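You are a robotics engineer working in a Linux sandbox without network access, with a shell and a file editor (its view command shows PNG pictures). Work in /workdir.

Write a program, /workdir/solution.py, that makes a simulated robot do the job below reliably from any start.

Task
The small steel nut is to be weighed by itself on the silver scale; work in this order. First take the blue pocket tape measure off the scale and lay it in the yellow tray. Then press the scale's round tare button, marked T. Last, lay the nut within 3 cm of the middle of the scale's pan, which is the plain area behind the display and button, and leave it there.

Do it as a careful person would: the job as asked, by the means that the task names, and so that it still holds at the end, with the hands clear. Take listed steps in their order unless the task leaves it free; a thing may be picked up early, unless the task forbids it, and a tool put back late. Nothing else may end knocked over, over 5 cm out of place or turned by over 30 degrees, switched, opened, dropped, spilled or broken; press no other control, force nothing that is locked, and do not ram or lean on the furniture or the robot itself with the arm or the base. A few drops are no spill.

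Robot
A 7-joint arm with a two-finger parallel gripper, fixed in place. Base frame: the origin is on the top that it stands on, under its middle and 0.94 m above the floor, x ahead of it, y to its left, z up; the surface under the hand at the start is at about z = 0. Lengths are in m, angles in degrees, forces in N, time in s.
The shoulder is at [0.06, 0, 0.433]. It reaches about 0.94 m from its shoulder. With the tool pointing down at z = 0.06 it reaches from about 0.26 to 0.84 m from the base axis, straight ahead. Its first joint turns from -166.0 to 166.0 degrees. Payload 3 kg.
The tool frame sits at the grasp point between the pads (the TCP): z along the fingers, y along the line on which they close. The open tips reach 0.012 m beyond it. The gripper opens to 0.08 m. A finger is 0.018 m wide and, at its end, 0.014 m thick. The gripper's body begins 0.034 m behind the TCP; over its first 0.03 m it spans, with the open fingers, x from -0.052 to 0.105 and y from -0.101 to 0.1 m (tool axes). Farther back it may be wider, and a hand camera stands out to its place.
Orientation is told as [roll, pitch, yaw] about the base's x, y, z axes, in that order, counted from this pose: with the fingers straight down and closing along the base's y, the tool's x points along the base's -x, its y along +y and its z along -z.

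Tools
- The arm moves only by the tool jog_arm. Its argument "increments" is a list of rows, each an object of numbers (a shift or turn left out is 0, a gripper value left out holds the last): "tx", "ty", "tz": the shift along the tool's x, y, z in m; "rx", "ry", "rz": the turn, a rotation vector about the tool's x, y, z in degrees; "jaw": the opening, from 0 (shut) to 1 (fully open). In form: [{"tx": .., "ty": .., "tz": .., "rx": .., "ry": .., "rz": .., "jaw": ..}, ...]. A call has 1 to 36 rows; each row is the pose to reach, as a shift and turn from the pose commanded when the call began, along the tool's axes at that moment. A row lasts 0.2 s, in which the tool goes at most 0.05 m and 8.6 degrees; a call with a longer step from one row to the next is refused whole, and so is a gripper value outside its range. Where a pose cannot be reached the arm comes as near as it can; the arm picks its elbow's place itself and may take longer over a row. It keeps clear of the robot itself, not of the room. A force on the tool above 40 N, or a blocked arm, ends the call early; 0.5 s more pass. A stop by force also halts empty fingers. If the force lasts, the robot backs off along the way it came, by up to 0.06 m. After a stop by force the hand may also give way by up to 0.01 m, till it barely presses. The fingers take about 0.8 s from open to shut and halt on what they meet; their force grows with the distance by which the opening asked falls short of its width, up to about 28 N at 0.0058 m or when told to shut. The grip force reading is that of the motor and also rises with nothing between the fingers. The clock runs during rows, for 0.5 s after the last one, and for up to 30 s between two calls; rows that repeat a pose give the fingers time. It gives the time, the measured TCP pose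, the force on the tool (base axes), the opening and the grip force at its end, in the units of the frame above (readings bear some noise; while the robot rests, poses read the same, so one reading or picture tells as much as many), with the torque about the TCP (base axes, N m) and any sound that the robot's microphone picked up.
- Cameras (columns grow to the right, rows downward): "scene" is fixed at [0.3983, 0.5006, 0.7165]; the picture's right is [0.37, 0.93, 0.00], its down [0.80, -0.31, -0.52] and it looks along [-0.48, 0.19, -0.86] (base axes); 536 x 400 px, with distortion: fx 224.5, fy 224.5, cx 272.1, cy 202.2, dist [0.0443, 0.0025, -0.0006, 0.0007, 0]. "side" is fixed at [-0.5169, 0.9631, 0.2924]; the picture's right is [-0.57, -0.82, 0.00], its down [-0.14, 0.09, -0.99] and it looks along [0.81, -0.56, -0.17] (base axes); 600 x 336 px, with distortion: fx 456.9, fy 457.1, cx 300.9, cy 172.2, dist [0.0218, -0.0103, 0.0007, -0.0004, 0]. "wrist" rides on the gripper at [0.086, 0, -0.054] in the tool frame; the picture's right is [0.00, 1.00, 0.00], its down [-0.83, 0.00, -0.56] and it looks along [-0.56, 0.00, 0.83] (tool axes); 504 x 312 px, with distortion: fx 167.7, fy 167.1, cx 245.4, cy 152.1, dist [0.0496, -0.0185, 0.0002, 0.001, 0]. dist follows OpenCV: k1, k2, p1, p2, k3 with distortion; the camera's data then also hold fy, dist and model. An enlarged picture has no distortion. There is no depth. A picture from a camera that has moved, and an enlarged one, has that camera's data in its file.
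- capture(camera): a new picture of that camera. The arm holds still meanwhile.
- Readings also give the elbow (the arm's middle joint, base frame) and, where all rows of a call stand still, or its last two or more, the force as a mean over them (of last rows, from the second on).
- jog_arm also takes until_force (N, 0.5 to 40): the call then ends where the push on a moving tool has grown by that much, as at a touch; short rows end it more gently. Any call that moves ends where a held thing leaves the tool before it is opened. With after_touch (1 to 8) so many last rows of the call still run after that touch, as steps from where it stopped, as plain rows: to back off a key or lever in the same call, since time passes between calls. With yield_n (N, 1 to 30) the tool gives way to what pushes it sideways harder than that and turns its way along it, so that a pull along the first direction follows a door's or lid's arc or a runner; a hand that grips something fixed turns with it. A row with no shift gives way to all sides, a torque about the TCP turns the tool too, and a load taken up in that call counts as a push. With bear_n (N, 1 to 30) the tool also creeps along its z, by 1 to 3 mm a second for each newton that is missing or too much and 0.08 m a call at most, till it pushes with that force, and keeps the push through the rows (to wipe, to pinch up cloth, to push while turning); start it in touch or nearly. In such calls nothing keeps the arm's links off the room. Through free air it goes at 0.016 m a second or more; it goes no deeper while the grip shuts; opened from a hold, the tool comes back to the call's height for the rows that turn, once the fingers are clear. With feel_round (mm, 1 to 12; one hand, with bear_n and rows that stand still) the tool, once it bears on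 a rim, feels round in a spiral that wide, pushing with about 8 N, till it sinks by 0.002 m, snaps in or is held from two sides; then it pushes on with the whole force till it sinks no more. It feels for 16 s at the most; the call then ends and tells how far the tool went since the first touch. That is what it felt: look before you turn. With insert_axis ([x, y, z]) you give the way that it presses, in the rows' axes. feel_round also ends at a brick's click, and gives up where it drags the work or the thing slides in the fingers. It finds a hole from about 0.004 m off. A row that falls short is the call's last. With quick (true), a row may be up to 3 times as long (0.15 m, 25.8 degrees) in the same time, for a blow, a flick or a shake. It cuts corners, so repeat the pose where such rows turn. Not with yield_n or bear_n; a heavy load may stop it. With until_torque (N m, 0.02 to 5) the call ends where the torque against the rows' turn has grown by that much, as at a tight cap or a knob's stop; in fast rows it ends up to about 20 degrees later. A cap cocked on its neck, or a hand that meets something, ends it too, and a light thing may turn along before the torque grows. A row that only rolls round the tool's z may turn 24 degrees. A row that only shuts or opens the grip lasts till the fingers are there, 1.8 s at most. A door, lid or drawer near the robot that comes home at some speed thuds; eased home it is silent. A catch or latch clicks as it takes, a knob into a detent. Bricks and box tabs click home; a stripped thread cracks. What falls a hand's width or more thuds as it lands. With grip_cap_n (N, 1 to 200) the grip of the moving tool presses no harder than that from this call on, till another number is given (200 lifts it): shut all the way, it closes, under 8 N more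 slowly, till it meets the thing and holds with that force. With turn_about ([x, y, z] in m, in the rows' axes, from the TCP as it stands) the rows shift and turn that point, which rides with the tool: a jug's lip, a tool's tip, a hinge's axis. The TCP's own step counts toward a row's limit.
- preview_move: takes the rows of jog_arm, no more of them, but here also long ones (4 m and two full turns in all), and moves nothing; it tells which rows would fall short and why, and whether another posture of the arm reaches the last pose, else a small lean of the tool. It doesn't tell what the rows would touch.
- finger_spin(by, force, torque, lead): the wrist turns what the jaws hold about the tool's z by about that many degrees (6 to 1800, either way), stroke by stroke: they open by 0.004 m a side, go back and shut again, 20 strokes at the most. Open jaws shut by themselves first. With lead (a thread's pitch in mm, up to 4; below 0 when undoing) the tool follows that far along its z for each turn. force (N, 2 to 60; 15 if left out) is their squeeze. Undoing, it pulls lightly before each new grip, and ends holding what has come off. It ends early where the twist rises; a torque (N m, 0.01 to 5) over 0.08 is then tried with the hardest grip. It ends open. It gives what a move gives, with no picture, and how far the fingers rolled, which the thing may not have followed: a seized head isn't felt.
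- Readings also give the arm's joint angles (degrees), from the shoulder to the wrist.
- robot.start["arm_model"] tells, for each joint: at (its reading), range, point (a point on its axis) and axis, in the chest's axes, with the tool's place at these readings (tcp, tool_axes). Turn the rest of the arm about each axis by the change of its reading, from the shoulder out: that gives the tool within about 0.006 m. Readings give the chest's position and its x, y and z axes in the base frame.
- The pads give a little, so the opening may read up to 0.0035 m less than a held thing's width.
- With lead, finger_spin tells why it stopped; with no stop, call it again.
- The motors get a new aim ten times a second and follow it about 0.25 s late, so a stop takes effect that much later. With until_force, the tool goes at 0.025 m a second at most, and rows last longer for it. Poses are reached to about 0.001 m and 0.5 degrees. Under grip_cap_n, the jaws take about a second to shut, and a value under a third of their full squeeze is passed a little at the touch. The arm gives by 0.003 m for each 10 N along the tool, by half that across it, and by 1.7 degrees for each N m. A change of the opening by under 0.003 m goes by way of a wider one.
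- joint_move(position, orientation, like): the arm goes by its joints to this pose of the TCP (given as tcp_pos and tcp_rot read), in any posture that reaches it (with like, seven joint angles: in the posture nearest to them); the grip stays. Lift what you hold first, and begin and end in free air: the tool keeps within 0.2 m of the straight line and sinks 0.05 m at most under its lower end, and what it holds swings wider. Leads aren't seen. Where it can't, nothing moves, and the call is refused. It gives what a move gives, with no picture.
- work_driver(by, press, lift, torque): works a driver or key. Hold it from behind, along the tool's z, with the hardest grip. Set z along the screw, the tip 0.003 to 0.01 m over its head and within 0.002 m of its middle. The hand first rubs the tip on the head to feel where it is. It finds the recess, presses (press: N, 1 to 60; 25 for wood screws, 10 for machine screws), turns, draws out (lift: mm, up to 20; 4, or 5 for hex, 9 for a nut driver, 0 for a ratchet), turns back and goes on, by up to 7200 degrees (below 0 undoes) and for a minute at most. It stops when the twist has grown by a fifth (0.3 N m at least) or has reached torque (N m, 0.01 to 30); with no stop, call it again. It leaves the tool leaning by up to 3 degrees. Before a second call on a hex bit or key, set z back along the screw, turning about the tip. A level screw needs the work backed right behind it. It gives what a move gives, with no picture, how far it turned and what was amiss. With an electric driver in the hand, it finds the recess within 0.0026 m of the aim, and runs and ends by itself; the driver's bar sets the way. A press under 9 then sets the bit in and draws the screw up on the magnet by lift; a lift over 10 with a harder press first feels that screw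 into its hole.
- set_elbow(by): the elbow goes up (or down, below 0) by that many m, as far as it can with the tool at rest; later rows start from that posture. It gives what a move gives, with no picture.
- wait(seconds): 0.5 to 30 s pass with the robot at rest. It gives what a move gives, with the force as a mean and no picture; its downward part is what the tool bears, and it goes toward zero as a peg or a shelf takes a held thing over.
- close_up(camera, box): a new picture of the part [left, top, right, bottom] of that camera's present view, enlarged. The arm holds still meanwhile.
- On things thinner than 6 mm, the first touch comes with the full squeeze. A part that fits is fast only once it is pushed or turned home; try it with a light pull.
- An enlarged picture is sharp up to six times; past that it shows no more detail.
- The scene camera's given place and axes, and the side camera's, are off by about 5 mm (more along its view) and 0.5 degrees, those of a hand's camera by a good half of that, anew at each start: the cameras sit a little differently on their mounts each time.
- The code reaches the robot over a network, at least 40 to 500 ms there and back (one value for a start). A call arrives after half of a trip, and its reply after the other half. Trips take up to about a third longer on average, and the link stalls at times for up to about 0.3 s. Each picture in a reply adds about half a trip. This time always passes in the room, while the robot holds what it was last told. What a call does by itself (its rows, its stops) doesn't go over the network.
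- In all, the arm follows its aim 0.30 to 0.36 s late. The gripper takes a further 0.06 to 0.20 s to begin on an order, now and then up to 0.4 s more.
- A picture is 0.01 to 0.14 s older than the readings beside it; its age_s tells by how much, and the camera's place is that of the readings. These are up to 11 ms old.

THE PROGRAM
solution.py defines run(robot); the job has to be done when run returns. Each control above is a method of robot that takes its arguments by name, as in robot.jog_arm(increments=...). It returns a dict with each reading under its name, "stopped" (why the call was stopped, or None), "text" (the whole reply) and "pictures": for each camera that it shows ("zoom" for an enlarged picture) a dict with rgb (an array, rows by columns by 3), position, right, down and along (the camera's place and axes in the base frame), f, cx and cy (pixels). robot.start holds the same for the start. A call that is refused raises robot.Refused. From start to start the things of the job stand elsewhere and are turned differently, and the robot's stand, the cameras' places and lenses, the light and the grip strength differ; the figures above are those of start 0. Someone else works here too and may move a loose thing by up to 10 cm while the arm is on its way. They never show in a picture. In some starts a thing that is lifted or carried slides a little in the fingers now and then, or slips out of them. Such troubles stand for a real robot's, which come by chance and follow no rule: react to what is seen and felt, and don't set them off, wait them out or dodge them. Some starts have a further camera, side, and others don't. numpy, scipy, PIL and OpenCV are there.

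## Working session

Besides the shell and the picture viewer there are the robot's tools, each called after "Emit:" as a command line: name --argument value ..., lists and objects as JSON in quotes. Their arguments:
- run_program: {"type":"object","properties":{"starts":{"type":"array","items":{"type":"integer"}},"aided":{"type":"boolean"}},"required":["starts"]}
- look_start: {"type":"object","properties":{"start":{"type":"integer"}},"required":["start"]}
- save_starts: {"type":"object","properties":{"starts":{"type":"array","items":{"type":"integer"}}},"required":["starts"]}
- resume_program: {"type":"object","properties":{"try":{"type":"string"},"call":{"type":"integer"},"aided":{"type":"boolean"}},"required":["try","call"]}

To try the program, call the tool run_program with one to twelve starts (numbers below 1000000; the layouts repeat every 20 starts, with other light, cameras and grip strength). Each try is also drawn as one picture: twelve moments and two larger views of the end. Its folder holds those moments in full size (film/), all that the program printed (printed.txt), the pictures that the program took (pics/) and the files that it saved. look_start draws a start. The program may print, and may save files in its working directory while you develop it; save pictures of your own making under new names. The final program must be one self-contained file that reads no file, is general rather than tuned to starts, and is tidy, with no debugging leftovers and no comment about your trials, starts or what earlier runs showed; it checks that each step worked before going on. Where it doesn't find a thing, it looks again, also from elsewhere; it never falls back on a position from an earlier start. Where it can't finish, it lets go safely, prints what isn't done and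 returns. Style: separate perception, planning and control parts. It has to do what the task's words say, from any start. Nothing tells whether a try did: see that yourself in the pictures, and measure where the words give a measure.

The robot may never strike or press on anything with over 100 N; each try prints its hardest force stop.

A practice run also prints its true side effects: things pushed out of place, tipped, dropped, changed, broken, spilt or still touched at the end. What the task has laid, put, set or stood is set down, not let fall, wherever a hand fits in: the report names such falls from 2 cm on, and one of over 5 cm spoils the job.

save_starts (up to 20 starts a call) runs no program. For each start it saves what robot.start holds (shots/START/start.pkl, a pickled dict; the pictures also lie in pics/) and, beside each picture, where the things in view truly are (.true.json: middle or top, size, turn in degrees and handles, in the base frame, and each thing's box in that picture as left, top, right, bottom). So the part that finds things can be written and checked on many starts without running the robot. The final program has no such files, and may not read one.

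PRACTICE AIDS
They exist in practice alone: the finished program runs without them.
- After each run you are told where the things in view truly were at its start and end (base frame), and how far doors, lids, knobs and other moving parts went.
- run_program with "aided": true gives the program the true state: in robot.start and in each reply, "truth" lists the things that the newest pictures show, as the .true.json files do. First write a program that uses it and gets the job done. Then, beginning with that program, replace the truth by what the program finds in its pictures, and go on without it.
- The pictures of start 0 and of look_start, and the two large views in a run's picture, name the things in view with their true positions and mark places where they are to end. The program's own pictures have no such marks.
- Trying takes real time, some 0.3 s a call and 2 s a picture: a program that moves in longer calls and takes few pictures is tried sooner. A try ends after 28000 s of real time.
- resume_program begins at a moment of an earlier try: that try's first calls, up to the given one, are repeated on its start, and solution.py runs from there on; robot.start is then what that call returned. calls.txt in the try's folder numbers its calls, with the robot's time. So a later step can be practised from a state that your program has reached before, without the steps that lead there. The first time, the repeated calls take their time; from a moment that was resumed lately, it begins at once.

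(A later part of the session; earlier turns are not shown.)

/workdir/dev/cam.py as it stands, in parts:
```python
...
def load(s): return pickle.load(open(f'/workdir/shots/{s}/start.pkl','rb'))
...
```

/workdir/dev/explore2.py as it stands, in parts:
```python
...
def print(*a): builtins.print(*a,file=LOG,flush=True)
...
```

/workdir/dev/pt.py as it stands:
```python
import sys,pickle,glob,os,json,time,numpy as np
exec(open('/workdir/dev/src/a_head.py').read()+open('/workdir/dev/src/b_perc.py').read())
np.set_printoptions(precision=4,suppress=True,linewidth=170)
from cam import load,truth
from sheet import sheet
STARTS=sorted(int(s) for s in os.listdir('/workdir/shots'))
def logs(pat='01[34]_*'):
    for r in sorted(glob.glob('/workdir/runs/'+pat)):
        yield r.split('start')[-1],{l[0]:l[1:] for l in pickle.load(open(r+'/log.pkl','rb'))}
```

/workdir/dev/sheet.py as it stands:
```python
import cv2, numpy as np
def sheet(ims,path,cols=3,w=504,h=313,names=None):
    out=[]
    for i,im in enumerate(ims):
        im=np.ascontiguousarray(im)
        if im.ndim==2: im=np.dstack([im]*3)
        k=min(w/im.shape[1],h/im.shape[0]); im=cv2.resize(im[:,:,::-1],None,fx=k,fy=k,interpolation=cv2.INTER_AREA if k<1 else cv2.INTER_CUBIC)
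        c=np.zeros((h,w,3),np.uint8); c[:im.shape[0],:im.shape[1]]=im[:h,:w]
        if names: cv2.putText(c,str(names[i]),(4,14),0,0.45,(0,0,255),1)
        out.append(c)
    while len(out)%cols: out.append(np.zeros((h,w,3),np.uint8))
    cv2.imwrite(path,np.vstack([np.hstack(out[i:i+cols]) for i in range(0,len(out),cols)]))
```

```bash
cd /workdir && for r in runs/00[2-6]_start0 runs/012*; do echo == $r; cut -c1-330 $r/printed.txt | head -14; done | head -120; cat dev/unw2.py | head -60
```

```text
== runs/002_start0
PIC scene_scale {'position': array([0.3983, 0.5006, 0.7165]), 'right': array([0.3678, 0.9299, 0.    ]), 'down': array([ 0.7956, -0.3147, -0.5177]), 'along': array([-0.4814,  0.1904, -0.8555]), 'f': 902.2, 'cx': 74.6, 'cy': -138.3, 'age_s': 0.046, 'rgb': (396, 536, 3)} ['stopped', 'text', '4.02 times; it has an f, cx and cy of it
GO [-0.0874  0.3242  0.33  ] {} -> time_s: 1.5 | tcp_pos: [-0.0874, 0.3244, 0.3295] | tcp_rot: [0.0, 0.0, 0.0] | contact_force: [-0.2, 0.6, 0.6] | torque: [0.02, -0.02, 0.03] | finger_gap: 0.0801 | gripper_force: 0.1 | joint angles: [52.7, -51.5, 64.1, 156.7, 51.5, 64.1, 75.9] | elbow: [-0.1358, -0.1326, 0.656] | joints allow a 
GO [0.2996 0.6436 0.3   ] {} -> time_s: 3.8 | tcp_pos: [-0.0414, 0.3618, 0.3264] | tcp_rot: [-0.1, 0.2, 5.3] | contact_force: [0.4, 0.6, 1.4] | torque: [-0.03, -0.01, -0.01] | finger_gap: 0.0801 | gripper_force: 0.1 | joint angles: [27.2, -79.1, 73.2, 150.8, 70.2, 88.7, 49.7] | elbow: [-0.2475, -0.0666, 0.5145] | out of reach, a
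PIC over {'position': array([-0.1256,  0.3528,  0.3811]), 'right': array([-9.170e-02,  9.958e-01, -5.000e-04]), 'down': array([0.8255, 0.0763, 0.5593]), 'along': array([ 0.5569,  0.0509, -0.829 ]), 'f': 167.7, 'cx': 245.4, 'cy': 152.1, 'fy': 167.1, 'dist': array([ 0.0496, -0.0185,  0.0002,  0.001 ,  0.    ]), 'model': 'radial', 
PIC over_z {'position': array([-0.1256,  0.3528,  0.3811]), 'right': array([-9.150e-02,  9.958e-01, -2.000e-04]), 'down': array([0.8253, 0.0759, 0.5596]), 'along': array([ 0.5572,  0.051 , -0.8288]), 'f': 376.3, 'cx': 69.8, 'cy': 18.2, 'age_s': 0.037, 'rgb': (313, 504, 3)} ['stopped', 'text', '2.24 times; it has an f, cx and cy 
GO [0.335 0.679 0.12 ] {} -> time_s: 5.8 | tcp_pos: [-0.0415, 0.3617, 0.3265] | tcp_rot: [0.0, 0.2, 5.2] | contact_force: [-0.3, 0.2, -0.4] | torque: [-0.02, -0.02, -0.02] | finger_gap: 0.0801 | gripper_force: 0.0 | joint angles: [27.3, -79.1, 73.2, 150.9, 70.2, 88.6, 49.8] | elbow: [-0.2478, -0.07, 0.5159] | out of reach, appro
PIC tape {'position': array([-0.1256,  0.3528,  0.3811]), 'right': array([-9.150e-02,  9.959e-01, -3.000e-04]), 'down': array([0.8254, 0.0759, 0.5595]), 'along': array([ 0.5572,  0.0509, -0.8288]), 'f': 167.7, 'cx': 245.4, 'cy': 152.1, 'fy': 167.1, 'dist': array([ 0.0496, -0.0185,  0.0002,  0.001 ,  0.    ]), 'model': 'radial', 
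PIC tape_z {'position': array([-0.1256,  0.3528,  0.3811]), 'right': array([-9.150e-02,  9.959e-01, -3.000e-04]), 'down': array([0.8254, 0.076 , 0.5595]), 'along': array([ 0.5572,  0.0509, -0.8288]), 'f': 427.1, 'cx': 40.6, 'cy': -9.7, 'age_s': 0.028, 'rgb': (313, 504, 3)} ['stopped', 'text', '2.55 times; it has an f, cx and cy 
PIC fingers {'position': array([-0.1256,  0.3528,  0.3811]), 'right': array([-9.150e-02,  9.959e-01, -3.000e-04]), 'down': array([0.8254, 0.0759, 0.5595]), 'along': array([ 0.5572,  0.0509, -0.8288]), 'f': 409.3, 'cx': 253.3, 'cy': 4.8, 'age_s': 0.019, 'rgb': (313, 504, 3)} ['stopped', 'text', '2.44 times; it has an f, cx and cy
GO [0.335 0.679 0.07 ] {} -> time_s: 8.1 | tcp_pos: [-0.0415, 0.3617, 0.3265] | tcp_rot: [0.0, 0.2, 5.2] | contact_force: [0.3, 0.6, 0.0] | torque: [-0.01, -0.04, 0.01] | finger_gap: 0.0801 | gripper_force: 0.0 | joint angles: [27.3, -79.1, 73.2, 150.9, 70.2, 88.6, 49.8] | elbow: [-0.2478, -0.07, 0.5159] | out of reach, approach
GO [0.335 0.679 0.036] {'until_force': 6} -> time_s: 9.2 | tcp_pos: [-0.0415, 0.3617, 0.3265] | tcp_rot: [0.0, 0.2, 5.2] | contact_force: [0.9, 0.7, 0.8] | torque: [-0.02, 0.02, 0.01] | finger_gap: 0.0801 | gripper_force: 0.1 | joint angles: [27.3, -79.1, 73.2, 150.9, 70.2, 88.6, 49.8] | elbow: [-0.2478, -0.07, 0.5159] | out of 
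PIC pregrasp {'position': array([-0.1256,  0.3528,  0.3811]), 'right': array([-9.150e-02,  9.959e-01, -3.000e-04]), 'down': array([0.8254, 0.0759, 0.5595]), 'along': array([ 0.5572,  0.051 , -0.8288]), 'f': 167.7, 'cx': 245.4, 'cy': 152.1, 'fy': 167.1, 'dist': array([ 0.0496, -0.0185,  0.0002,  0.001 ,  0.    ]), 'model': 'radia
JAW 0 time_s: 11.7 | tcp_pos: [-0.0415, 0.3617, 0.3264] | tcp_rot: [0.0, 0.2, 5.2] | contact_force: [0.0, -0.7, 0.1] | mean force: [0.0, 0.04, 0.14] | torque: [-0.01, 0.0, 0.02] | finger_gap: 0.0 | gripper_force: 22.4 | joint angles: [27.3, -79.1, 73.2, 150.9, 70.2, 88.6, 49.8] | elbow: [-0.2478, -0.07, 0.5159] | joints allow a 
GO [0.335 0.679 0.075] {} -> time_s: 12.9 | tcp_pos: [-0.0415, 0.3617, 0.3264] | tcp_rot: [0.0, 0.2, 5.2] | contact_force: [0.8, 0.3, -0.5] | torque: [0.0, 0.01, 0.03] | finger_gap: 0.0 | gripper_force: 22.0 | joint angles: [27.3, -79.1, 73.2, 150.9, 70.2, 88.6, 49.8] | elbow: [-0.2478, -0.07, 0.5159] | out of reach, approached 
== runs/003_start0
PIC scene_scale
GO [-0.0874  0.3242  0.33  ] {} -> time_s: 1.4 | tcp_pos: [-0.0874, 0.3244, 0.3294] | tcp_rot: [0.0, 0.0, 0.0] | contact_force: [-0.2, 0.6, 0.6] | torque: [0.02, -0.02, 0.03] | finger_gap: 0.0801 | gripper_force: 0.1 | joint angles: [52.7, -51.5, 64.1, 156.7, 51.5, 64.0, 75.9] | elbow: [-0.1358, -0.1326, 0.656] | joints allow a 
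Traceback (most recent call last):
  File "solution.py", line 43, in run
    r=robot.joint_move(position=[q[0],q[1],0.30],orientation=[0,0,yaw],like=[az,30,0,100,0,50,az-yaw]); a.take(r); print(r['text'])
== runs/004_start0
time_s: 0.0 | tcp_pos: [-0.0874, 0.3242, 0.3235] | tcp_rot: [0.0, 0.0, 0.0] | contact_force: [-1.1, -0.7, 0.1] | torque: [0.03, 0.02, -0.02] | finger_gap: 0.0801 | gripper_force: 0.1 | joint angles: [52.3, -50.9, 65.1, 157.0, 52.2, 63.1, 75.7] | elbow: [-0.1361, -0.1327, 0.6603] | 
PV direct {'stopped': None, 'text': "would fall short: row 2, 3, 4, 5, 6, 7, 8, 9, 10, 11, 12 (row 2: the arm would meet the robot's body; short by 0.02 m and 2.0 degrees; another posture of the arm reaches the last pose)", 'would fall short': "row 2, 3, 4, 5, 6, 7, 8, 9, 10, 11, 12 (row 2: the arm would meet the robot's body; s
PV radial {'stopped': None, 'text': 'every row is in reach', 'every row is in reach': '', 'truth': [{'name': 'pocket tape measure', 'centre': [0.335, 0.679, 0.034], 'size': [0.077, 0.066, 0.031], 'yaw': -135.0, 'tilt': 0, 'foot_top_z': [0.018, 0.049]}, {'name': 'yellow to test tray', 'top': [0.044, 0.46, 0.002], 'size': [0.148, 
ELBOW time_s: 1.7 | tcp_pos: [-0.0873, 0.3242, 0.3235] | tcp_rot: [0.0, 0.0, 0.0] | contact_force: [-0.1, 0.7, -0.4] | torque: [-0.01, 0.02, 0.02] | finger_gap: 0.0801 | gripper_force: 0.1 | joint angles: [52.3, -50.9, 65.1, 157.0, 52.2, 63.1, 75.7] | elbow: [-0.1361, -0.1327, 0.6603] | out of reach, approached as far as the arm
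GO [-0.1676  0.5007  0.33  ] {} -> time_s: 4.1 | tcp_pos: [-0.1682, 0.5023, 0.3302] | tcp_rot: [-0.2, -0.1, 0.0] | contact_force: [0.0, 0.2, -0.1] | torque: [-0.04, 0.01, -0.02] | finger_gap: 0.0801 | gripper_force: 0.0 | joint angles: [10.7, -61.2, 88.9, 119.3, 63.8, 77.4, 74.0] | elbow: [-0.2254, 0.0342, 0.5849] | joints allow
ELBOW time_s: 5.4 | tcp_pos: [-0.1683, 0.5019, 0.3302] | tcp_rot: [0.0, 0.0, 0.1] | contact_force: [0.2, 0.8, -0.5] | torque: [0.01, 0.0, -0.01] | finger_gap: 0.0801 | gripper_force: 0.1 | joint angles: [11.0, -58.5, 89.8, 119.7, 61.9, 75.1, 74.8] | elbow: [-0.2198, 0.0288, 0.5971] | out of reach, approached as far as the arm ca
PREVIEW {'stopped': None, 'text': "would fall short: row 4, 5, 6, 7, 8, 9, 10, 11, 12 (row 4: the arm would meet the robot's body; short by 0.01 m and 1.0 degrees; another posture of the arm reaches the last pose)", 'would fall short': "row 4, 5, 6, 7, 8, 9, 10, 11, 12 (row 4: the arm would meet the robot's body; short by 0.01 m
GO [0.2784 0.6224 0.3   ] {} -> time_s: 8.3 | tcp_pos: [-0.0269, 0.5393, 0.32] | tcp_rot: [0.0, 0.3, 14.0] | contact_force: [0.2, 0.0, 0.0] | torque: [0.01, 0.03, 0.0] | finger_gap: 0.0801 | gripper_force: 0.0 | joint angles: [-6.9, -87.1, 79.4, 119.5, 82.3, 98.0, 38.9] | elbow: [-0.2463, 0.1189, 0.4649] | out of reach, approach
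ELBOW time_s: 9.6 | tcp_pos: [-0.027, 0.5392, 0.32] | tcp_rot: [0.0, 0.2, 13.9] | contact_force: [0.9, 0.7, 0.8] | torque: [-0.02, 0.02, 0.01] | finger_gap: 0.0801 | gripper_force: 0.1 | joint angles: [-6.8, -87.2, 79.3, 119.5, 82.3, 97.9, 39.0] | elbow: [-0.2463, 0.1189, 0.4649] | out of reach, approached as far as the arm can:
PV (0.2, 0.28, 0.1) 45 0 would fall short: row 3, 4, 5, 6, 7, 8, 9, 10, 11 (row 3: the arm would meet the robot's body; short by 0.038 m and 3.0 degrees; another posture of the arm reaches the last pose)
PV (0.2, 0.28, 0.1) 225 0 would fall short: row 4, 5, 6, 7, 8, 9, 10, 11, 12, 13, 14, 15, 16, 17, 18, 19 (row 4: the arm would meet the robot's body; short by 0.011 m and 4.0 degrees; another posture of the arm reaches the last pose)
PV (0.2, 0.28, 0.1) 135 0 would fall short: row 3, 4, 5, 6, 7, 8, 9, 10, 11, 12, 13, 14, 15, 16 (row 3: the arm would meet the robot's body; short by 0.009 m and 3.0 degrees; another posture of the arm reaches the last pose)
PV (0.2, 0.28, 0.02) 45 0 would fall short: row 3, 4, 5, 6, 7, 8, 9, 10, 11, 12 (row 3: the arm would meet the robot's body; short by 0.029 m and 2.0 degrees; no clear posture reaches the last pose from here; it does with the tool turned by [-15.0, 0.0, 0.0] degrees about the base axes)
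PV (0.2, 0.28, 0.02) 135 0 would fall short: row 3, 4, 5, 6, 7, 8, 9, 10, 11, 12, 13, 14, 15, 16 (row 3: the arm would meet the robot's body; short by 0.008 m and 2.0 degrees; no clear posture reaches the last pose from here; it does with the tool turned by [-21.0, -21.0, 0.0] degrees about the base axes)
== runs/006_start0
PV (0.15, 0, 0) 0 0 would fall short: row 4, 5, 6, 7, 8 (row 4: the arm would meet the robot's body; short by 0.01 m and 0.0 degrees; another posture of the arm reaches the last pose)
PV (0.15, 0, 0) 60 0 would fall short: row 4, 5, 6, 7, 8 (row 4: the arm would meet the robot's body; short by 0.009 m and 4.0 degrees; another posture of the arm reaches the last pose)
PV (0.15, 0.15, 0) 60 0 would fall short: row 4, 5, 6, 7, 8, 9, 10, 11 (row 4: the arm would meet the robot's body; short by 0.02 m and 5.0 degrees; another posture of the arm reaches the last p
PV (0, 0.15, 0) 0 0 every row is in reach
PV (0, 0.2, 0) 90 0 every row is in reach
PV (0, 0, 0.15) 0 0 every row is in reach
PV (0, 0, -0.15) 0 0 every row is in reach
PV (0.2, 0, -0.15) 0 0 would fall short: row 5, 6, 7, 8, 9, 10, 11, 12, 13 (row 5: the arm would meet the robot's body; short by 0.009 m and 0.0 degrees; another posture of the arm reaches the 
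PV (0.2, 0.1, 0.15) 0 0 would fall short: row 4, 5, 6, 7, 8, 9, 10, 11, 12, 13, 14 (row 4: the arm would meet the robot's body; short by 0.01 m and 0.0 degrees; another posture of the arm reache
PV (0.3, 0, 0.25) 0 0 would fall short: row 5, 6, 7, 8, 9, 10, 11, 12, 13, 14, 15, 16, 17, 18, 19, 20 (row 5: the arm would meet the robot's body; short by 0.01 m and 0.0 degrees; another post
PV (0, 0, 0) 90 0 every row is in reach
PV (0, 0, 0) 0 25 would fall short: row 1, 2, 3, 4 (row 1: the arm would meet the robot's body; short by 0.0 m and 6.0 degrees; no clear posture reaches the last pose from here; it does wi
PV (0, 0, 0) 0 -25 would fall short: row 4 (row 4: the arm would meet the robot's body; short by 0.0 m and 9.0 degrees; another posture of the arm reaches the last pose)
PV (0.1, 0, 0) 0 25 every row is in reach
== runs/012_start0
JM [48, -50, 65, 116, 39, 78, 78] time_s: 2.2 | tcp_pos: [-0.2945, 0.38, 0.5432] | tcp_rot: [11.0, -7.4, 24.2] | contact_force: [0.6, -0.6, 0.8] | torque: [0.02, -0.01, 0.02] | finger_gap: 0.0801 | gripper_force: 0.1 | joint angles: [48.6, -48.7, 65.1, 115.9, 37.8, 77.5, 78.9] | elbow: [-0.1376, -0.1111, 0.6678] | 
JM [89, -54, 45, 119, 33, 108, 75] time_s: 4.5 | tcp_pos: [-0.2969, 0.0922, 0.5995] | tcp_rot: [-6.1, -1.5, 52.7] | contact_force: [-0.7, -0.6, -0.3] | torque: [0.04, 0.01, 0.03] | finger_gap: 0.0801 | gripper_force: 0.1 | joint angles: [88.4, -54.5, 45.2, 118.9, 33.2, 108.4, 74.6] | elbow: [-0.0041, -0.222, 0.6634] | 
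JM [102, -54, 29, 104, 33, 120, 38] time_s: 6.5 | tcp_pos: [-0.2489, 0.0049, 0.746] | tcp_rot: [5.4, 0.1, 100.8] | contact_force: [-0.3, -0.4, -0.4] | torque: [0.0, 0.01, 0.01] | finger_gap: 0.0801 | gripper_force: 0.0 | joint angles: [107.9, -51.7, 28.1, 104.6, 30.3, 117.5, 41.5] | elbow: [0.0859, -0.2031, 0.686] | 
JM [108, -58, 7, 95, 29, 123, 6] time_s: 8.5 | tcp_pos: [-0.1094, 0.0115, 0.8655] | tcp_rot: [14.5, -19.1, 124.2] | contact_force: [0.7, -0.5, 0.5] | torque: [0.02, 0.01, 0.0] | finger_gap: 0.0801 | gripper_force: 0.1 | joint angles: [105.9, -58.2, 7.0, 94.7, 29.9, 123.9, 4.9] | elbow: [0.1123, -0.219, 0.6695] | 
JM [94, -56, -5, 97, 17, 107, -16] time_s: 10.2 | tcp_pos: [0.0258, 0.1509, 0.903] | tcp_rot: [7.2, -36.3, 113.5] | contact_force: [0.7, 0.3, -0.5] | torque: [0.0, 0.01, 0.02] | finger_gap: 0.0801 | gripper_force: 0.0 | joint angles: [91.9, -55.7, -5.0, 96.8, 18.2, 107.6, -17.4] | elbow: [0.0726, -0.215, 0.6822] | 
JM [78, -32, -3, 110, 9, 82, -16] time_s: 12.0 | tcp_pos: [0.1436, 0.4066, 0.7432] | tcp_rot: [5.0, -21.9, 90.7] | contact_force: [0.6, 1.0, -0.5] | torque: [0.01, 0.02, -0.02] | finger_gap: 0.0801 | gripper_force: 0.2 | joint angles: [78.3, -31.8, -3.3, 109.8, 8.9, 82.2, -16.1] | elbow: [0.0451, -0.0956, 0.7465] | 
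JM [60, -5, 0, 125, 0, 60, 10] time_s: 13.8 | tcp_pos: [0.3184, 0.4477, 0.4273] | tcp_rot: [0.0, 0.2, 50.1] | contact_force: [-0.8, 0.9, 0.4] | torque: [0.01, 0.0, -0.01] | finger_gap: 0.0801 | gripper_force: 0.1 | joint angles: [62.2, -4.8, -2.2, 124.8, -0.1, 60.3, 10.0] | elbow: [0.0885, 0.0484, 0.7525] | 
== runs/012_start120
JM [48, -50, 65, 116, 39, 78, 78] time_s: 2.2 | tcp_pos: [-0.2948, 0.3794, 0.5432] | tcp_rot: [11.4, -7.4, 24.4] | contact_force: [0.1, 0.1, 1.0] | torque: [-0.03, -0.01, -0.01] | finger_gap: 0.0801 | gripper_force: 0.0 | joint angles: [48.6, -49.4, 64.9, 116.2, 38.6, 77.4, 78.3] | elbow: [-0.1411, -0.1121, 0.6658] | 
JM [89, -54, 45, 119, 33, 108, 75] time_s: 4.4 | tcp_pos: [-0.2966, 0.0923, 0.5999] | tcp_rot: [-5.9, -1.3, 52.8] | contact_force: [0.9, -0.9, -0.7] | torque: [-0.02, 0.02, -0.01] | finger_gap: 0.0801 | gripper_force: 0.1 | joint angles: [88.5, -54.5, 45.1, 119.0, 33.3, 108.2, 74.5] | elbow: [-0.0039, -0.2228, 0.6637] | 
JM [102, -54, 29, 104, 33, 120, 38] time_s: 6.2 | tcp_pos: [-0.25, 0.0047, 0.7462] | tcp_rot: [5.5, 0.1, 101.0] | contact_force: [-0.4, 0.0, 0.1] | torque: [-0.02, -0.02, 0.02] | finger_gap: 0.0801 | gripper_force: 0.0 | joint angles: [107.9, -51.7, 28.2, 104.7, 30.4, 117.3, 41.4] | elbow: [0.0844, -0.204, 0.685] | 
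JM [108, -58, 7, 95, 29, 123, 6] time_s: 8.2 | tcp_pos: [-0.1093, 0.0118, 0.8651] | tcp_rot: [14.6, -19.1, 124.4] | contact_force: [0.7, -0.8, -0.5] | torque: [-0.01, -0.02, -0.05] | finger_gap: 0.0801 | gripper_force: 0.2 | joint angles: [106.0, -58.1, 6.9, 94.8, 30.0, 123.8, 4.7] | elbow: [0.1133, -0.2195, 0.6691] | 
JM [94, -56, -5, 97, 17, 107, -16] time_s: 9.7 | tcp_pos: [0.0251, 0.151, 0.9027] | tcp_rot: [7.2, -36.2, 113.5] | contact_force: [-0.1, -0.4, -0.6] | torque: [-0.02, 0.0, 0.04] | finger_gap: 0.0801 | gripper_force: 0.0 | joint angles: [91.9, -55.7, -4.9, 96.7, 18.2, 107.7, -17.4] | elbow: [0.071, -0.2139, 0.6783] | 
JM [78, -32, -3, 110, 9, 82, -16] time_s: 11.5 | tcp_pos: [0.1433, 0.4067, 0.7435] | tcp_rot: [5.1, -21.9, 90.5] | contact_force: [0.0, 0.6, 0.3] | torque: [0.0, 0.02, 0.01] | finger_gap: 0.0801 | gripper_force: 0.0 | joint angles: [78.2, -31.9, -3.2, 109.8, 8.9, 82.2, -15.9] | elbow: [0.0456, -0.0983, 0.7441] | 
JM [60, -5, 0, 125, 0, 60, 10] time_s: 13.3 | tcp_pos: [0.3179, 0.447, 0.4273] | tcp_rot: [-0.2, 0.0, 50.1] | contact_force: [0.3, 0.7, 0.3] | torque: [0.03, -0.02, -0.02] | finger_gap: 0.0801 | gripper_force: 0.1 | joint angles: [62.2, -5.0, -2.1, 125.0, -0.4, 60.1, 10.2] | elbow: [0.0863, 0.0473, 0.7571] | 
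== runs/012_start147
JM [60, -5, 0, 125, 0, 60, 10] time_s: 5.8 | tcp_pos: [0.318, 0.4477, 0.4276] | tcp_rot: [0.2, 0.0, 50.0] | contact_force: [0.0, 0.3, -0.1] | torque: [0.0, -0.04, 0.0] | finger_gap: 0.08 | gripper_force: 0.0 | joint angles: [57.8, -5.0, 2.1, 125.0, 0.4, 60.0, 9.7] | elbow: [0.0882, 0.048, 0.7542] | 
from unwind import *
starts=np.array([[52.3,-50.9,65.1,157.0,52.2,63.1,75.7],[44.0,-48.0,80.9,158.4,64.2,54.7,70.4],[47.6,-50.0,73.3,158.2,58.9,59.0,72.1]])
W=np.array([[65,-55,65,138,50,70,80],[93,-51,48,124,26,109,71],[101,-54,29,104,32,121,38],[109,-58,7,95,29,123,6],[95,-56,-6,98,17,106,-18],[78,-33,-3,108,9,82,-18]],float); b=np.array([60.,-5,0,125,0,60,10])
def f(x):
    W=x.reshape(-1,7)*30
    return cost(np.vstack([W,b]))+sum(cost(np.vstack([s,W[0]])) for s in starts)/3
r=minimize(f,W.ravel()/30,method='L-BFGS-B',options=dict(maxiter=80)); W=np.vstack([r.x.reshape(-1,7)*30,b]).round()
for s in starts: print(clear(seg(s,W[0],8))[:,0])
for i,w in enumerate(W):
    Q=seg(w,W[min(i+1,len(W)-1)]); T=frames(Q)[-1][:,:3,3]
    print(w,T[0],clear(Q).min(0),'sink',(min(T[0,2],T[-1,2])-T[:,2].min()).round(3),'dev',np.linalg.norm(T-np.linspace(T[0],T[-1],len(T)),axis=1).max().round(3))
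print(W.astype(int).tolist())
```

```bash
cd /workdir/dev && python -c "
from pt import *
for s in STARTS:
    d=load(s); q=np.array(d['joint angles']); 
    if abs(q[2])>15 or q[1]<-35 or q[6]<-150 or q[6]>100: print(s,q,np.array(d['tcp_pos']),d['tcp_rot'],np.array(d['elbow']))
d=load(5); print(d.keys()); print(d['arm_model'])
"
```

```text
0 [ 52.3 -50.9  65.1 157.   52.2  63.1  75.7] [-0.0874  0.3242  0.3235] [0.0, 0.0, 0.0] [-0.1361 -0.1327  0.6603]
1 [ 58.1  -6.   39.9 144.    5.9  40.8  93.4] [-0.0014  0.4529  0.31  ] [0.0, 0.0, 0.0] [0.0312 0.0509 0.7537]
4 [ 46.3 -17.8  53.8 150.2  21.4  42.5  82.6] [-0.0003  0.4146  0.3108] [0.0, 0.0, 0.0] [-0.0242  0.01    0.7489]
6 [127.5   7.3 -10.9 125.5   1.9  47.4 115.4] [-0.1864  0.4892  0.3296] [0.0, 0.0, 0.0] [-0.0013  0.1055  0.7345]
9 [131.6  20.9 -24.  122.7  13.4  38.8  98.5] [-0.1137  0.5434  0.2452] [0.0, 0.0, 0.0] [-0.0394  0.1576  0.7016]
16 [127.2  12.2 -23.  123.2   6.7  45.8  99.9] [-0.082   0.5439  0.3094] [0.0, 0.0, 0.0] [-0.0013  0.1312  0.7272]
17 [ 86.1  -1.1  17.8 144.9   0.6  36.1 103.4] [-0.0495  0.4444  0.2818] [0.0, 0.0, 0.0] [0.0407 0.0761 0.7506]
18 [125.8  13.7 -19.4 121.    6.3  46.2 102.5] [-0.1066  0.548   0.3079] [0.0, 0.0, 0.0] [-0.006   0.1379  0.72  ]
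20 [ 50.7 -17.7  49.9 147.4  18.9  45.8  85.8] [-0.0137  0.4233  0.3316] [0.0, 0.0, 0.0] [-0.0168  0.0056  0.7508]
29 [129.6   9.5 -13.4 131.8   3.5  39.  113.6] [-0.1716  0.472   0.2781] [0.0, 0.0, 0.0] [-0.0082  0.1122  0.7313]
120 [ 44.  -48.   80.9 158.4  64.2  54.7  70.4] [-0.0879  0.3243  0.2545] [0.0, 0.0, 0.0] [-0.1574 -0.0959  0.6533]
124 [ 47.6 -50.   73.3 158.2  58.9  59.   72.1] [-0.0837  0.3253  0.2859] [0.0, 0.0, 0.0] [-0.15   -0.1151  0.6498]
125 [ 81.7  -1.4  18.  145.    0.9  36.1  98.9] [-0.0171  0.4507  0.283 ] [0.1, 0.1, 0.1] [0.0448 0.0749 0.7521]
127 [131.5  13.1 -21.1 137.1   9.1  31.  103. ] [-0.1078  0.4729  0.2289] [0.0, 0.0, 0.0] [-0.0141  0.1288  0.7221]
128 [ 62.   -8.4  45.8 153.   11.   33.4  98.3] [-0.0563  0.3979  0.2709] [0.0, 0.0, 0.0] [0.01   0.0398 0.755 ]
132 [126.6  16.8 -25.5 125.8  11.4  39.5  93.2] [-0.0473  0.545   0.262 ] [0.0, 0.0, 0.1] [-0.0087  0.1547  0.7131]
135 [ 67.3 -20.1  28.3 157.5  14.3  41.3  83.3] [0.0347 0.3786 0.312 ] [0.0, 0.0, 0.0] [ 0.0094 -0.0211  0.7552]
137 [132.4  17.5 -17.7 127.4   8.9  36.2 108.3] [-0.168   0.5     0.2424] [0.0, 0.0, 0.0] [-0.0353  0.1395  0.7103]
140 [ 57.1 -11.3  44.9 159.2  16.2  29.8  87.3] [0.0019 0.3762 0.2535] [0.0, 0.0, 0.0] [0.0106 0.0277 0.7536]
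142 [ 63.5  -5.8  37.3 147.2   5.7  37.6  96.2] [-0.0195  0.4362  0.2927] [0.0, 0.0, 0.0] [0.0325 0.0531 0.7557]
144 [ 59.4  -8.2  45.3 149.7   9.8  36.4  96.5] [-0.0414  0.4182  0.2866] [0.1, 0.0, 0.0] [0.0128 0.0413 0.756 ]
147 [  23.2   59.7   97.3  144.9  -66.    69.5 -194.3] [-0.1531  0.3671  0.2919] [0.0, 0.0, 0.0] [0.2737 0.179  0.6046]
150 [125.1   6.1  -9.8 136.4   1.7  37.6 114. ] [-0.1546  0.455   0.2778] [0.0, 0.0, 0.0] [0.0046 0.1015 0.737 ]
dict_keys(['stopped', 'text', 'time_s', 'tcp_pos', 'tcp_rot', 'contact_force', 'torque', 'finger_gap', 'gripper_force', 'joint angles', 'elbow', 'chest position', 'chest axes', 'pictures', 'arm_model'])
{'at': [45.71, -9.8, 1.97, 155.83, 0.61, 33.96, 47.15], 'range': [[-164.0, 164.0], [-99.0, 99.0], [-164.0, 164.0], [6.0, 174.0], [-164.0, 164.0], [-33.0, 179.0], [-209.0, 119.0]], 'point': [[0.06, 0.0, 0.0], [0.06, 0.0, 0.0], [0.0224, -0.0385, 0.3114], [0.0771, 0.0216, 0.3255], [0.2689, 0.2297, 0.053], [0.2689, 0.2297, 0.053], [0.3288, 0.2942, -0.0539]], 'axis': [[0.0, 0.0, 1.0], [-0.7159, 0.6982, 0.0], [-0.1188, -0.1218, 0.9854], [-0.7391, 0.6736, -0.0058], [0.3799, 0.4096, -0.8294], [-0.7332, 0.6801, 0.0001], [0.0, 0.0001, -1.0]], 'slides': [False, False, False, False, False, False, False], 'tcp': [0.3288, 0.2942, -0.1539], 'tool_axes': [[-1.0, -0.0001, 0.0], [-0.0001, 1.0, 0.0001], [0.0, 0.0001, -1.0]]}
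```

```bash
cd /workdir && cut -c1-260 runs/014_start8/log.txt | sed 's/time_s/t/; s/finger_gap/gap/; s/gripper_force/gf/' | tail -32; cd dev; python -c "
from pt import *
for s,L in logs():
    print(s,[(k,L[k][3]['nut']['centre'][:2]) for k in ('over','tape','intray','button','nut','nut_z') if k in L and 'nut' in L[k][3]])
"
```

```text
JAW 0 t: 17.9 | pos: [0.3711, 0.7128, 0.0368] | rot: [0.4, 0.2, 45.3] | force: [0.8, -0.3, -0.1] | mean force: [-0.06, -0.14, 0.21] | gap: 0.0648 | gf: 27.3 | joint angles: [66.4, 83.9, -0.2, 39.2, 0.7, 56.9, 20.8] | 
GO [0.37  0.714 0.075] {} -> t: 19.2 | pos: [0.3694, 0.7145, 0.0738] | rot: [0.0, -0.3, 44.8] | force: [-0.5, 0.3, 0.0] | gap: 0.0648 | gf: 26.7 | joint angles: [66.9, 75.7, -0.5, 49.0, 0.4, 55.0, 21.8] |  None
GO [0.163 0.348 0.075] {} -> t: 23.0 | pos: [0.1631, 0.3492, 0.0782] | rot: [0.0, -0.1, 45.1] | force: [-0.7, -0.3, -0.6] | gap: 0.0648 | gf: 27.4 | joint angles: [74.1, 27.8, 0.8, 156.1, 5.6, -4.0, 24.1] |  None
PIC overtray
GO [0.163 0.348 0.075] {} -> t: 24.1 | pos: [0.1627, 0.3469, 0.0743] | rot: [0.0, 0.0, 45.1] | force: [0.0, 0.3, -1.2] | gap: 0.0648 | gf: 27.4 | joint angles: [73.8, 28.6, 1.0, 156.1, 5.6, -4.7, 24.1] |  None
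GO [0.163 0.348 0.012] {'until_force': 4} -> t: 27.3 | pos: [0.1636, 0.3482, 0.0229] | rot: [0.2, 0.0, 45.0] | force: [-0.2, 0.6, 0.3] | gap: 0.0649 | gf: 27.3 | joint angles: [72.5, 39.9, 1.8, 150.9, 5.2, -10.9, 23.7] |  stopped in row 
JAW 1 t: 28.5 | pos: [0.1634, 0.3474, 0.0218] | rot: [0.1, 0.0, 45.0] | force: [0.2, 0.2, -0.2] | mean force: [0.13, 0.32, 0.35] | gap: 0.0798 | gf: 0.0 | joint angles: [72.6, 40.1, 1.8, 150.8, 5.3, -11.0, 23.8] | 
GO [0.163 0.348 0.12 ] {} -> t: 30.0 | pos: [0.1634, 0.3492, 0.1194] | rot: [0.1, 0.0, 45.0] | force: [0.5, -0.6, 0.7] | gap: 0.0798 | gf: 0.1 | joint angles: [75.2, 18.5, -0.3, 159.2, 5.8, 2.3, 24.0] |  None
PIC intray
GO [0.261 0.75  0.1  ] {} -> t: 33.2 | pos: [0.2611, 0.7509, 0.0963] | rot: [-0.3, 0.3, 45.0] | force: [0.1, 0.1, -0.3] | gap: 0.0798 | gf: 0.0 | joint angles: [75.9, 72.4, -1.6, 51.5, 1.7, 56.5, 29.4] |  None
PIC button
PIC button_z
JAW 0 t: 35.3 | pos: [0.2612, 0.7512, 0.0963] | rot: [-0.2, 0.1, 45.0] | force: [0.4, -0.4, 0.1] | mean force: [0.0, -0.37, -0.17] | gap: 0.0002 | gf: 21.1 | joint angles: [75.8, 72.3, -1.6, 51.7, 1.7, 56.1, 29.4] | 
GO [0.261 0.75  0.042] {} -> t: 36.5 | pos: [0.2615, 0.749, 0.0438] | rot: [-0.2, 0.2, 45.0] | force: [0.3, 0.1, 0.0] | gap: 0.0002 | gf: 21.4 | joint angles: [75.6, 81.4, -1.3, 42.9, 1.5, 56.0, 29.5] |  None
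GO [0.261 0.75  0.036] {} -> t: 37.5 | pos: [0.2603, 0.7504, 0.0366] | rot: [-0.2, 0.1, 45.0] | force: [0.1, -1.0, 0.0] | gap: 0.0002 | gf: 21.1 | joint angles: [75.6, 83.8, -1.3, 39.5, 1.4, 57.0, 29.7] |  None
GO [0.261 0.75  0.026] {'until_force': 9} -> t: 38.9 | pos: [0.2613, 0.7503, 0.0313] | rot: [0.5, -0.2, 45.0] | force: [-1.0, -0.4, 2.2] | gap: 0.0002 | gf: 21.3 | joint angles: [75.4, 84.1, -1.0, 39.9, 1.6, 55.7, 29.4] |  stopped in row
GO [0.261 0.75  0.1  ] {} -> t: 40.2 | pos: [0.2594, 0.75, 0.0991] | rot: [-0.2, 0.0, 45.0] | force: [0.5, 0.1, -1.0] | gap: 0.0002 | gf: 21.1 | joint angles: [75.8, 71.2, -1.2, 53.5, 1.1, 55.4, 29.8] |  None
JAW 0.6 t: 41.6 | pos: [0.2595, 0.75, 0.0988] | rot: [-0.2, 0.1, 45.0] | force: [-0.8, 0.3, 0.1] | mean force: [-0.1, 0.02, 0.02] | gap: 0.0476 | gf: 0.1 | joint angles: [75.7, 71.3, -1.1, 53.3, 1.1, 55.6, 29.8] | 
GO [0.198 0.693 0.08 ] {} -> t: 43.0 | pos: [0.1976, 0.6934, 0.0807] | rot: [-0.2, 0.0, 45.0] | force: [0.0, -0.4, -0.2] | gap: 0.0476 | gf: 0.0 | joint angles: [79.5, 57.8, -0.8, 82.8, 0.8, 39.6, 33.5] |  None
PIC nut
PIC nut_z
GO [0.164 0.756 0.025] {} -> t: 44.7 | pos: [0.1648, 0.7538, 0.0257] | rot: [0.2, 0.0, 44.9] | force: [1.3, 0.3, -0.3] | gap: 0.0476 | gf: 0.0 | joint angles: [82.2, 78.1, -0.3, 52.2, 0.6, 49.7, 36.9] |  None
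GO [0.164 0.756 0.008] {'until_force': 3} -> t: 46.3 | pos: [0.1642, 0.7551, 0.0124] | rot: [0.1, 0.0, 44.9] | force: [1.5, 0.6, 1.1] | gap: 0.0472 | gf: 0.0 | joint angles: [82.3, 81.3, -0.2, 48.1, 0.4, 50.5, 37.0] |  stopped in row 1: 
GO [0.1642 0.7551 0.0139] {} -> t: 47.3 | pos: [0.1645, 0.7558, 0.0133] | rot: [0.2, 0.0, 44.9] | force: [0.5, -0.4, 0.7] | gap: 0.0476 | gf: 0.1 | joint angles: [82.2, 81.4, -0.2, 47.7, 0.5, 50.8, 37.0] |  None
JAW 0 t: 48.7 | pos: [0.1645, 0.7561, 0.0136] | rot: [-0.1, -0.1, 44.9] | force: [0.1, 0.2, 0.3] | mean force: [0.14, -0.11, -0.22] | gap: 0.0157 | gf: 27.0 | joint angles: [82.4, 81.6, -0.4, 47.4, 0.3, 51.1, 37.2] | 
GO [0.164 0.756 0.05 ] {} -> t: 49.9 | pos: [0.1638, 0.7567, 0.0486] | rot: [-0.1, -0.1, 44.9] | force: [0.7, -0.7, -0.1] | gap: 0.0157 | gf: 26.9 | joint angles: [82.4, 75.0, -0.3, 54.3, 0.2, 50.7, 37.3] |  None
GO [0.373 0.716 0.05 ] {} -> t: 52.3 | pos: [0.3729, 0.7153, 0.0498] | rot: [0.0, 0.1, 45.1] | force: [1.5, -0.9, -0.4] | gap: 0.0157 | gf: 27.5 | joint angles: [66.4, 82.9, -0.1, 39.1, 0.1, 58.1, 21.2] |  None
GO [0.373 0.716 0.026] {'until_force': 2} -> t: 53.7 | pos: [0.3735, 0.7158, 0.0346] | rot: [0.0, 0.0, 45.1] | force: [-0.2, 0.3, 0.1] | gap: 0.0157 | gf: 27.3 | joint angles: [66.2, 90.7, 0.4, 26.9, -0.4, 62.4, 21.3] | out of reach, app
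JAW 0.5 t: 55.1 | pos: [0.3735, 0.7158, 0.0345] | rot: [0.0, 0.0, 45.1] | force: [-0.4, 1.2, 1.1] | mean force: [-0.1, 0.17, -0.26] | gap: 0.04 | gf: 0.0 | joint angles: [66.2, 90.7, 0.4, 26.9, -0.5, 62.4, 21.3] | 
GO [0.373 0.716 0.15 ] {} -> t: 56.6 | pos: [0.3726, 0.7179, 0.1487] | rot: [0.0, 0.0, 45.1] | force: [0.1, -0.4, 0.1] | gap: 0.04 | gf: 0.0 | joint angles: [68.1, 66.9, -3.0, 53.9, 3.2, 59.3, 20.2] |  None
PIC end
PIC end_z
9 [('over', [0.233, 0.658]), ('tape', [0.233, 0.658]), ('intray', [0.233, 0.658]), ('button', [0.233, 0.658]), ('nut', [0.233, 0.658]), ('nut_z', [0.233, 0.658])]
12 [('over', [0.233, 0.587]), ('tape', [0.233, 0.587]), ('intray', [0.233, 0.587]), ('button', [0.233, 0.587]), ('nut', [0.233, 0.587]), ('nut_z', [0.233, 0.587])]
15 [('over', [0.198, 0.552]), ('tape', [0.198, 0.552]), ('intray', [0.222, 0.564]), ('button', [0.222, 0.564]), ('nut', [0.222, 0.564]), ('nut_z', [0.222, 0.564])]
17 [('over', [0.198, 0.622]), ('tape', [0.198, 0.622]), ('intray', [0.198, 0.622]), ('button', [0.198, 0.622]), ('nut', [0.198, 0.622]), ('nut_z', [0.198, 0.622])]
19 [('over', [0.58, 0.3]), ('tape', [0.58, 0.3]), ('intray', [0.58, 0.3]), ('button', [0.58, 0.3]), ('nut', [0.58, 0.3]), ('nut_z', [0.58, 0.3])]
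2 [('over', [0.269, 0.622]), ('tape', [0.269, 0.622]), ('intray', [0.269, 0.622]), ('button', [0.269, 0.622]), ('nut', [0.269, 0.622]), ('nut_z', [0.269, 0.622])]
5 [('over', [0.233, 0.587]), ('tape', [0.233, 0.587]), ('intray', [0.233, 0.587]), ('button', [0.233, 0.587]), ('nut', [0.233, 0.587]), ('nut_z', [0.233, 0.587])]
6 [('over', [0.233, 0.658]), ('tape', [0.233, 0.658]), ('intray', [0.233, 0.658]), ('button', [0.233, 0.658]), ('nut', [0.233, 0.658]), ('nut_z', [0.233, 0.658])]
8 [('over', [0.198, 0.693]), ('tape', [0.198, 0.693]), ('intray', [0.198, 0.693]), ('button', [0.198, 0.693]), ('nut', [0.172, 0.74]), ('nut_z', [0.164, 0.756])]
```

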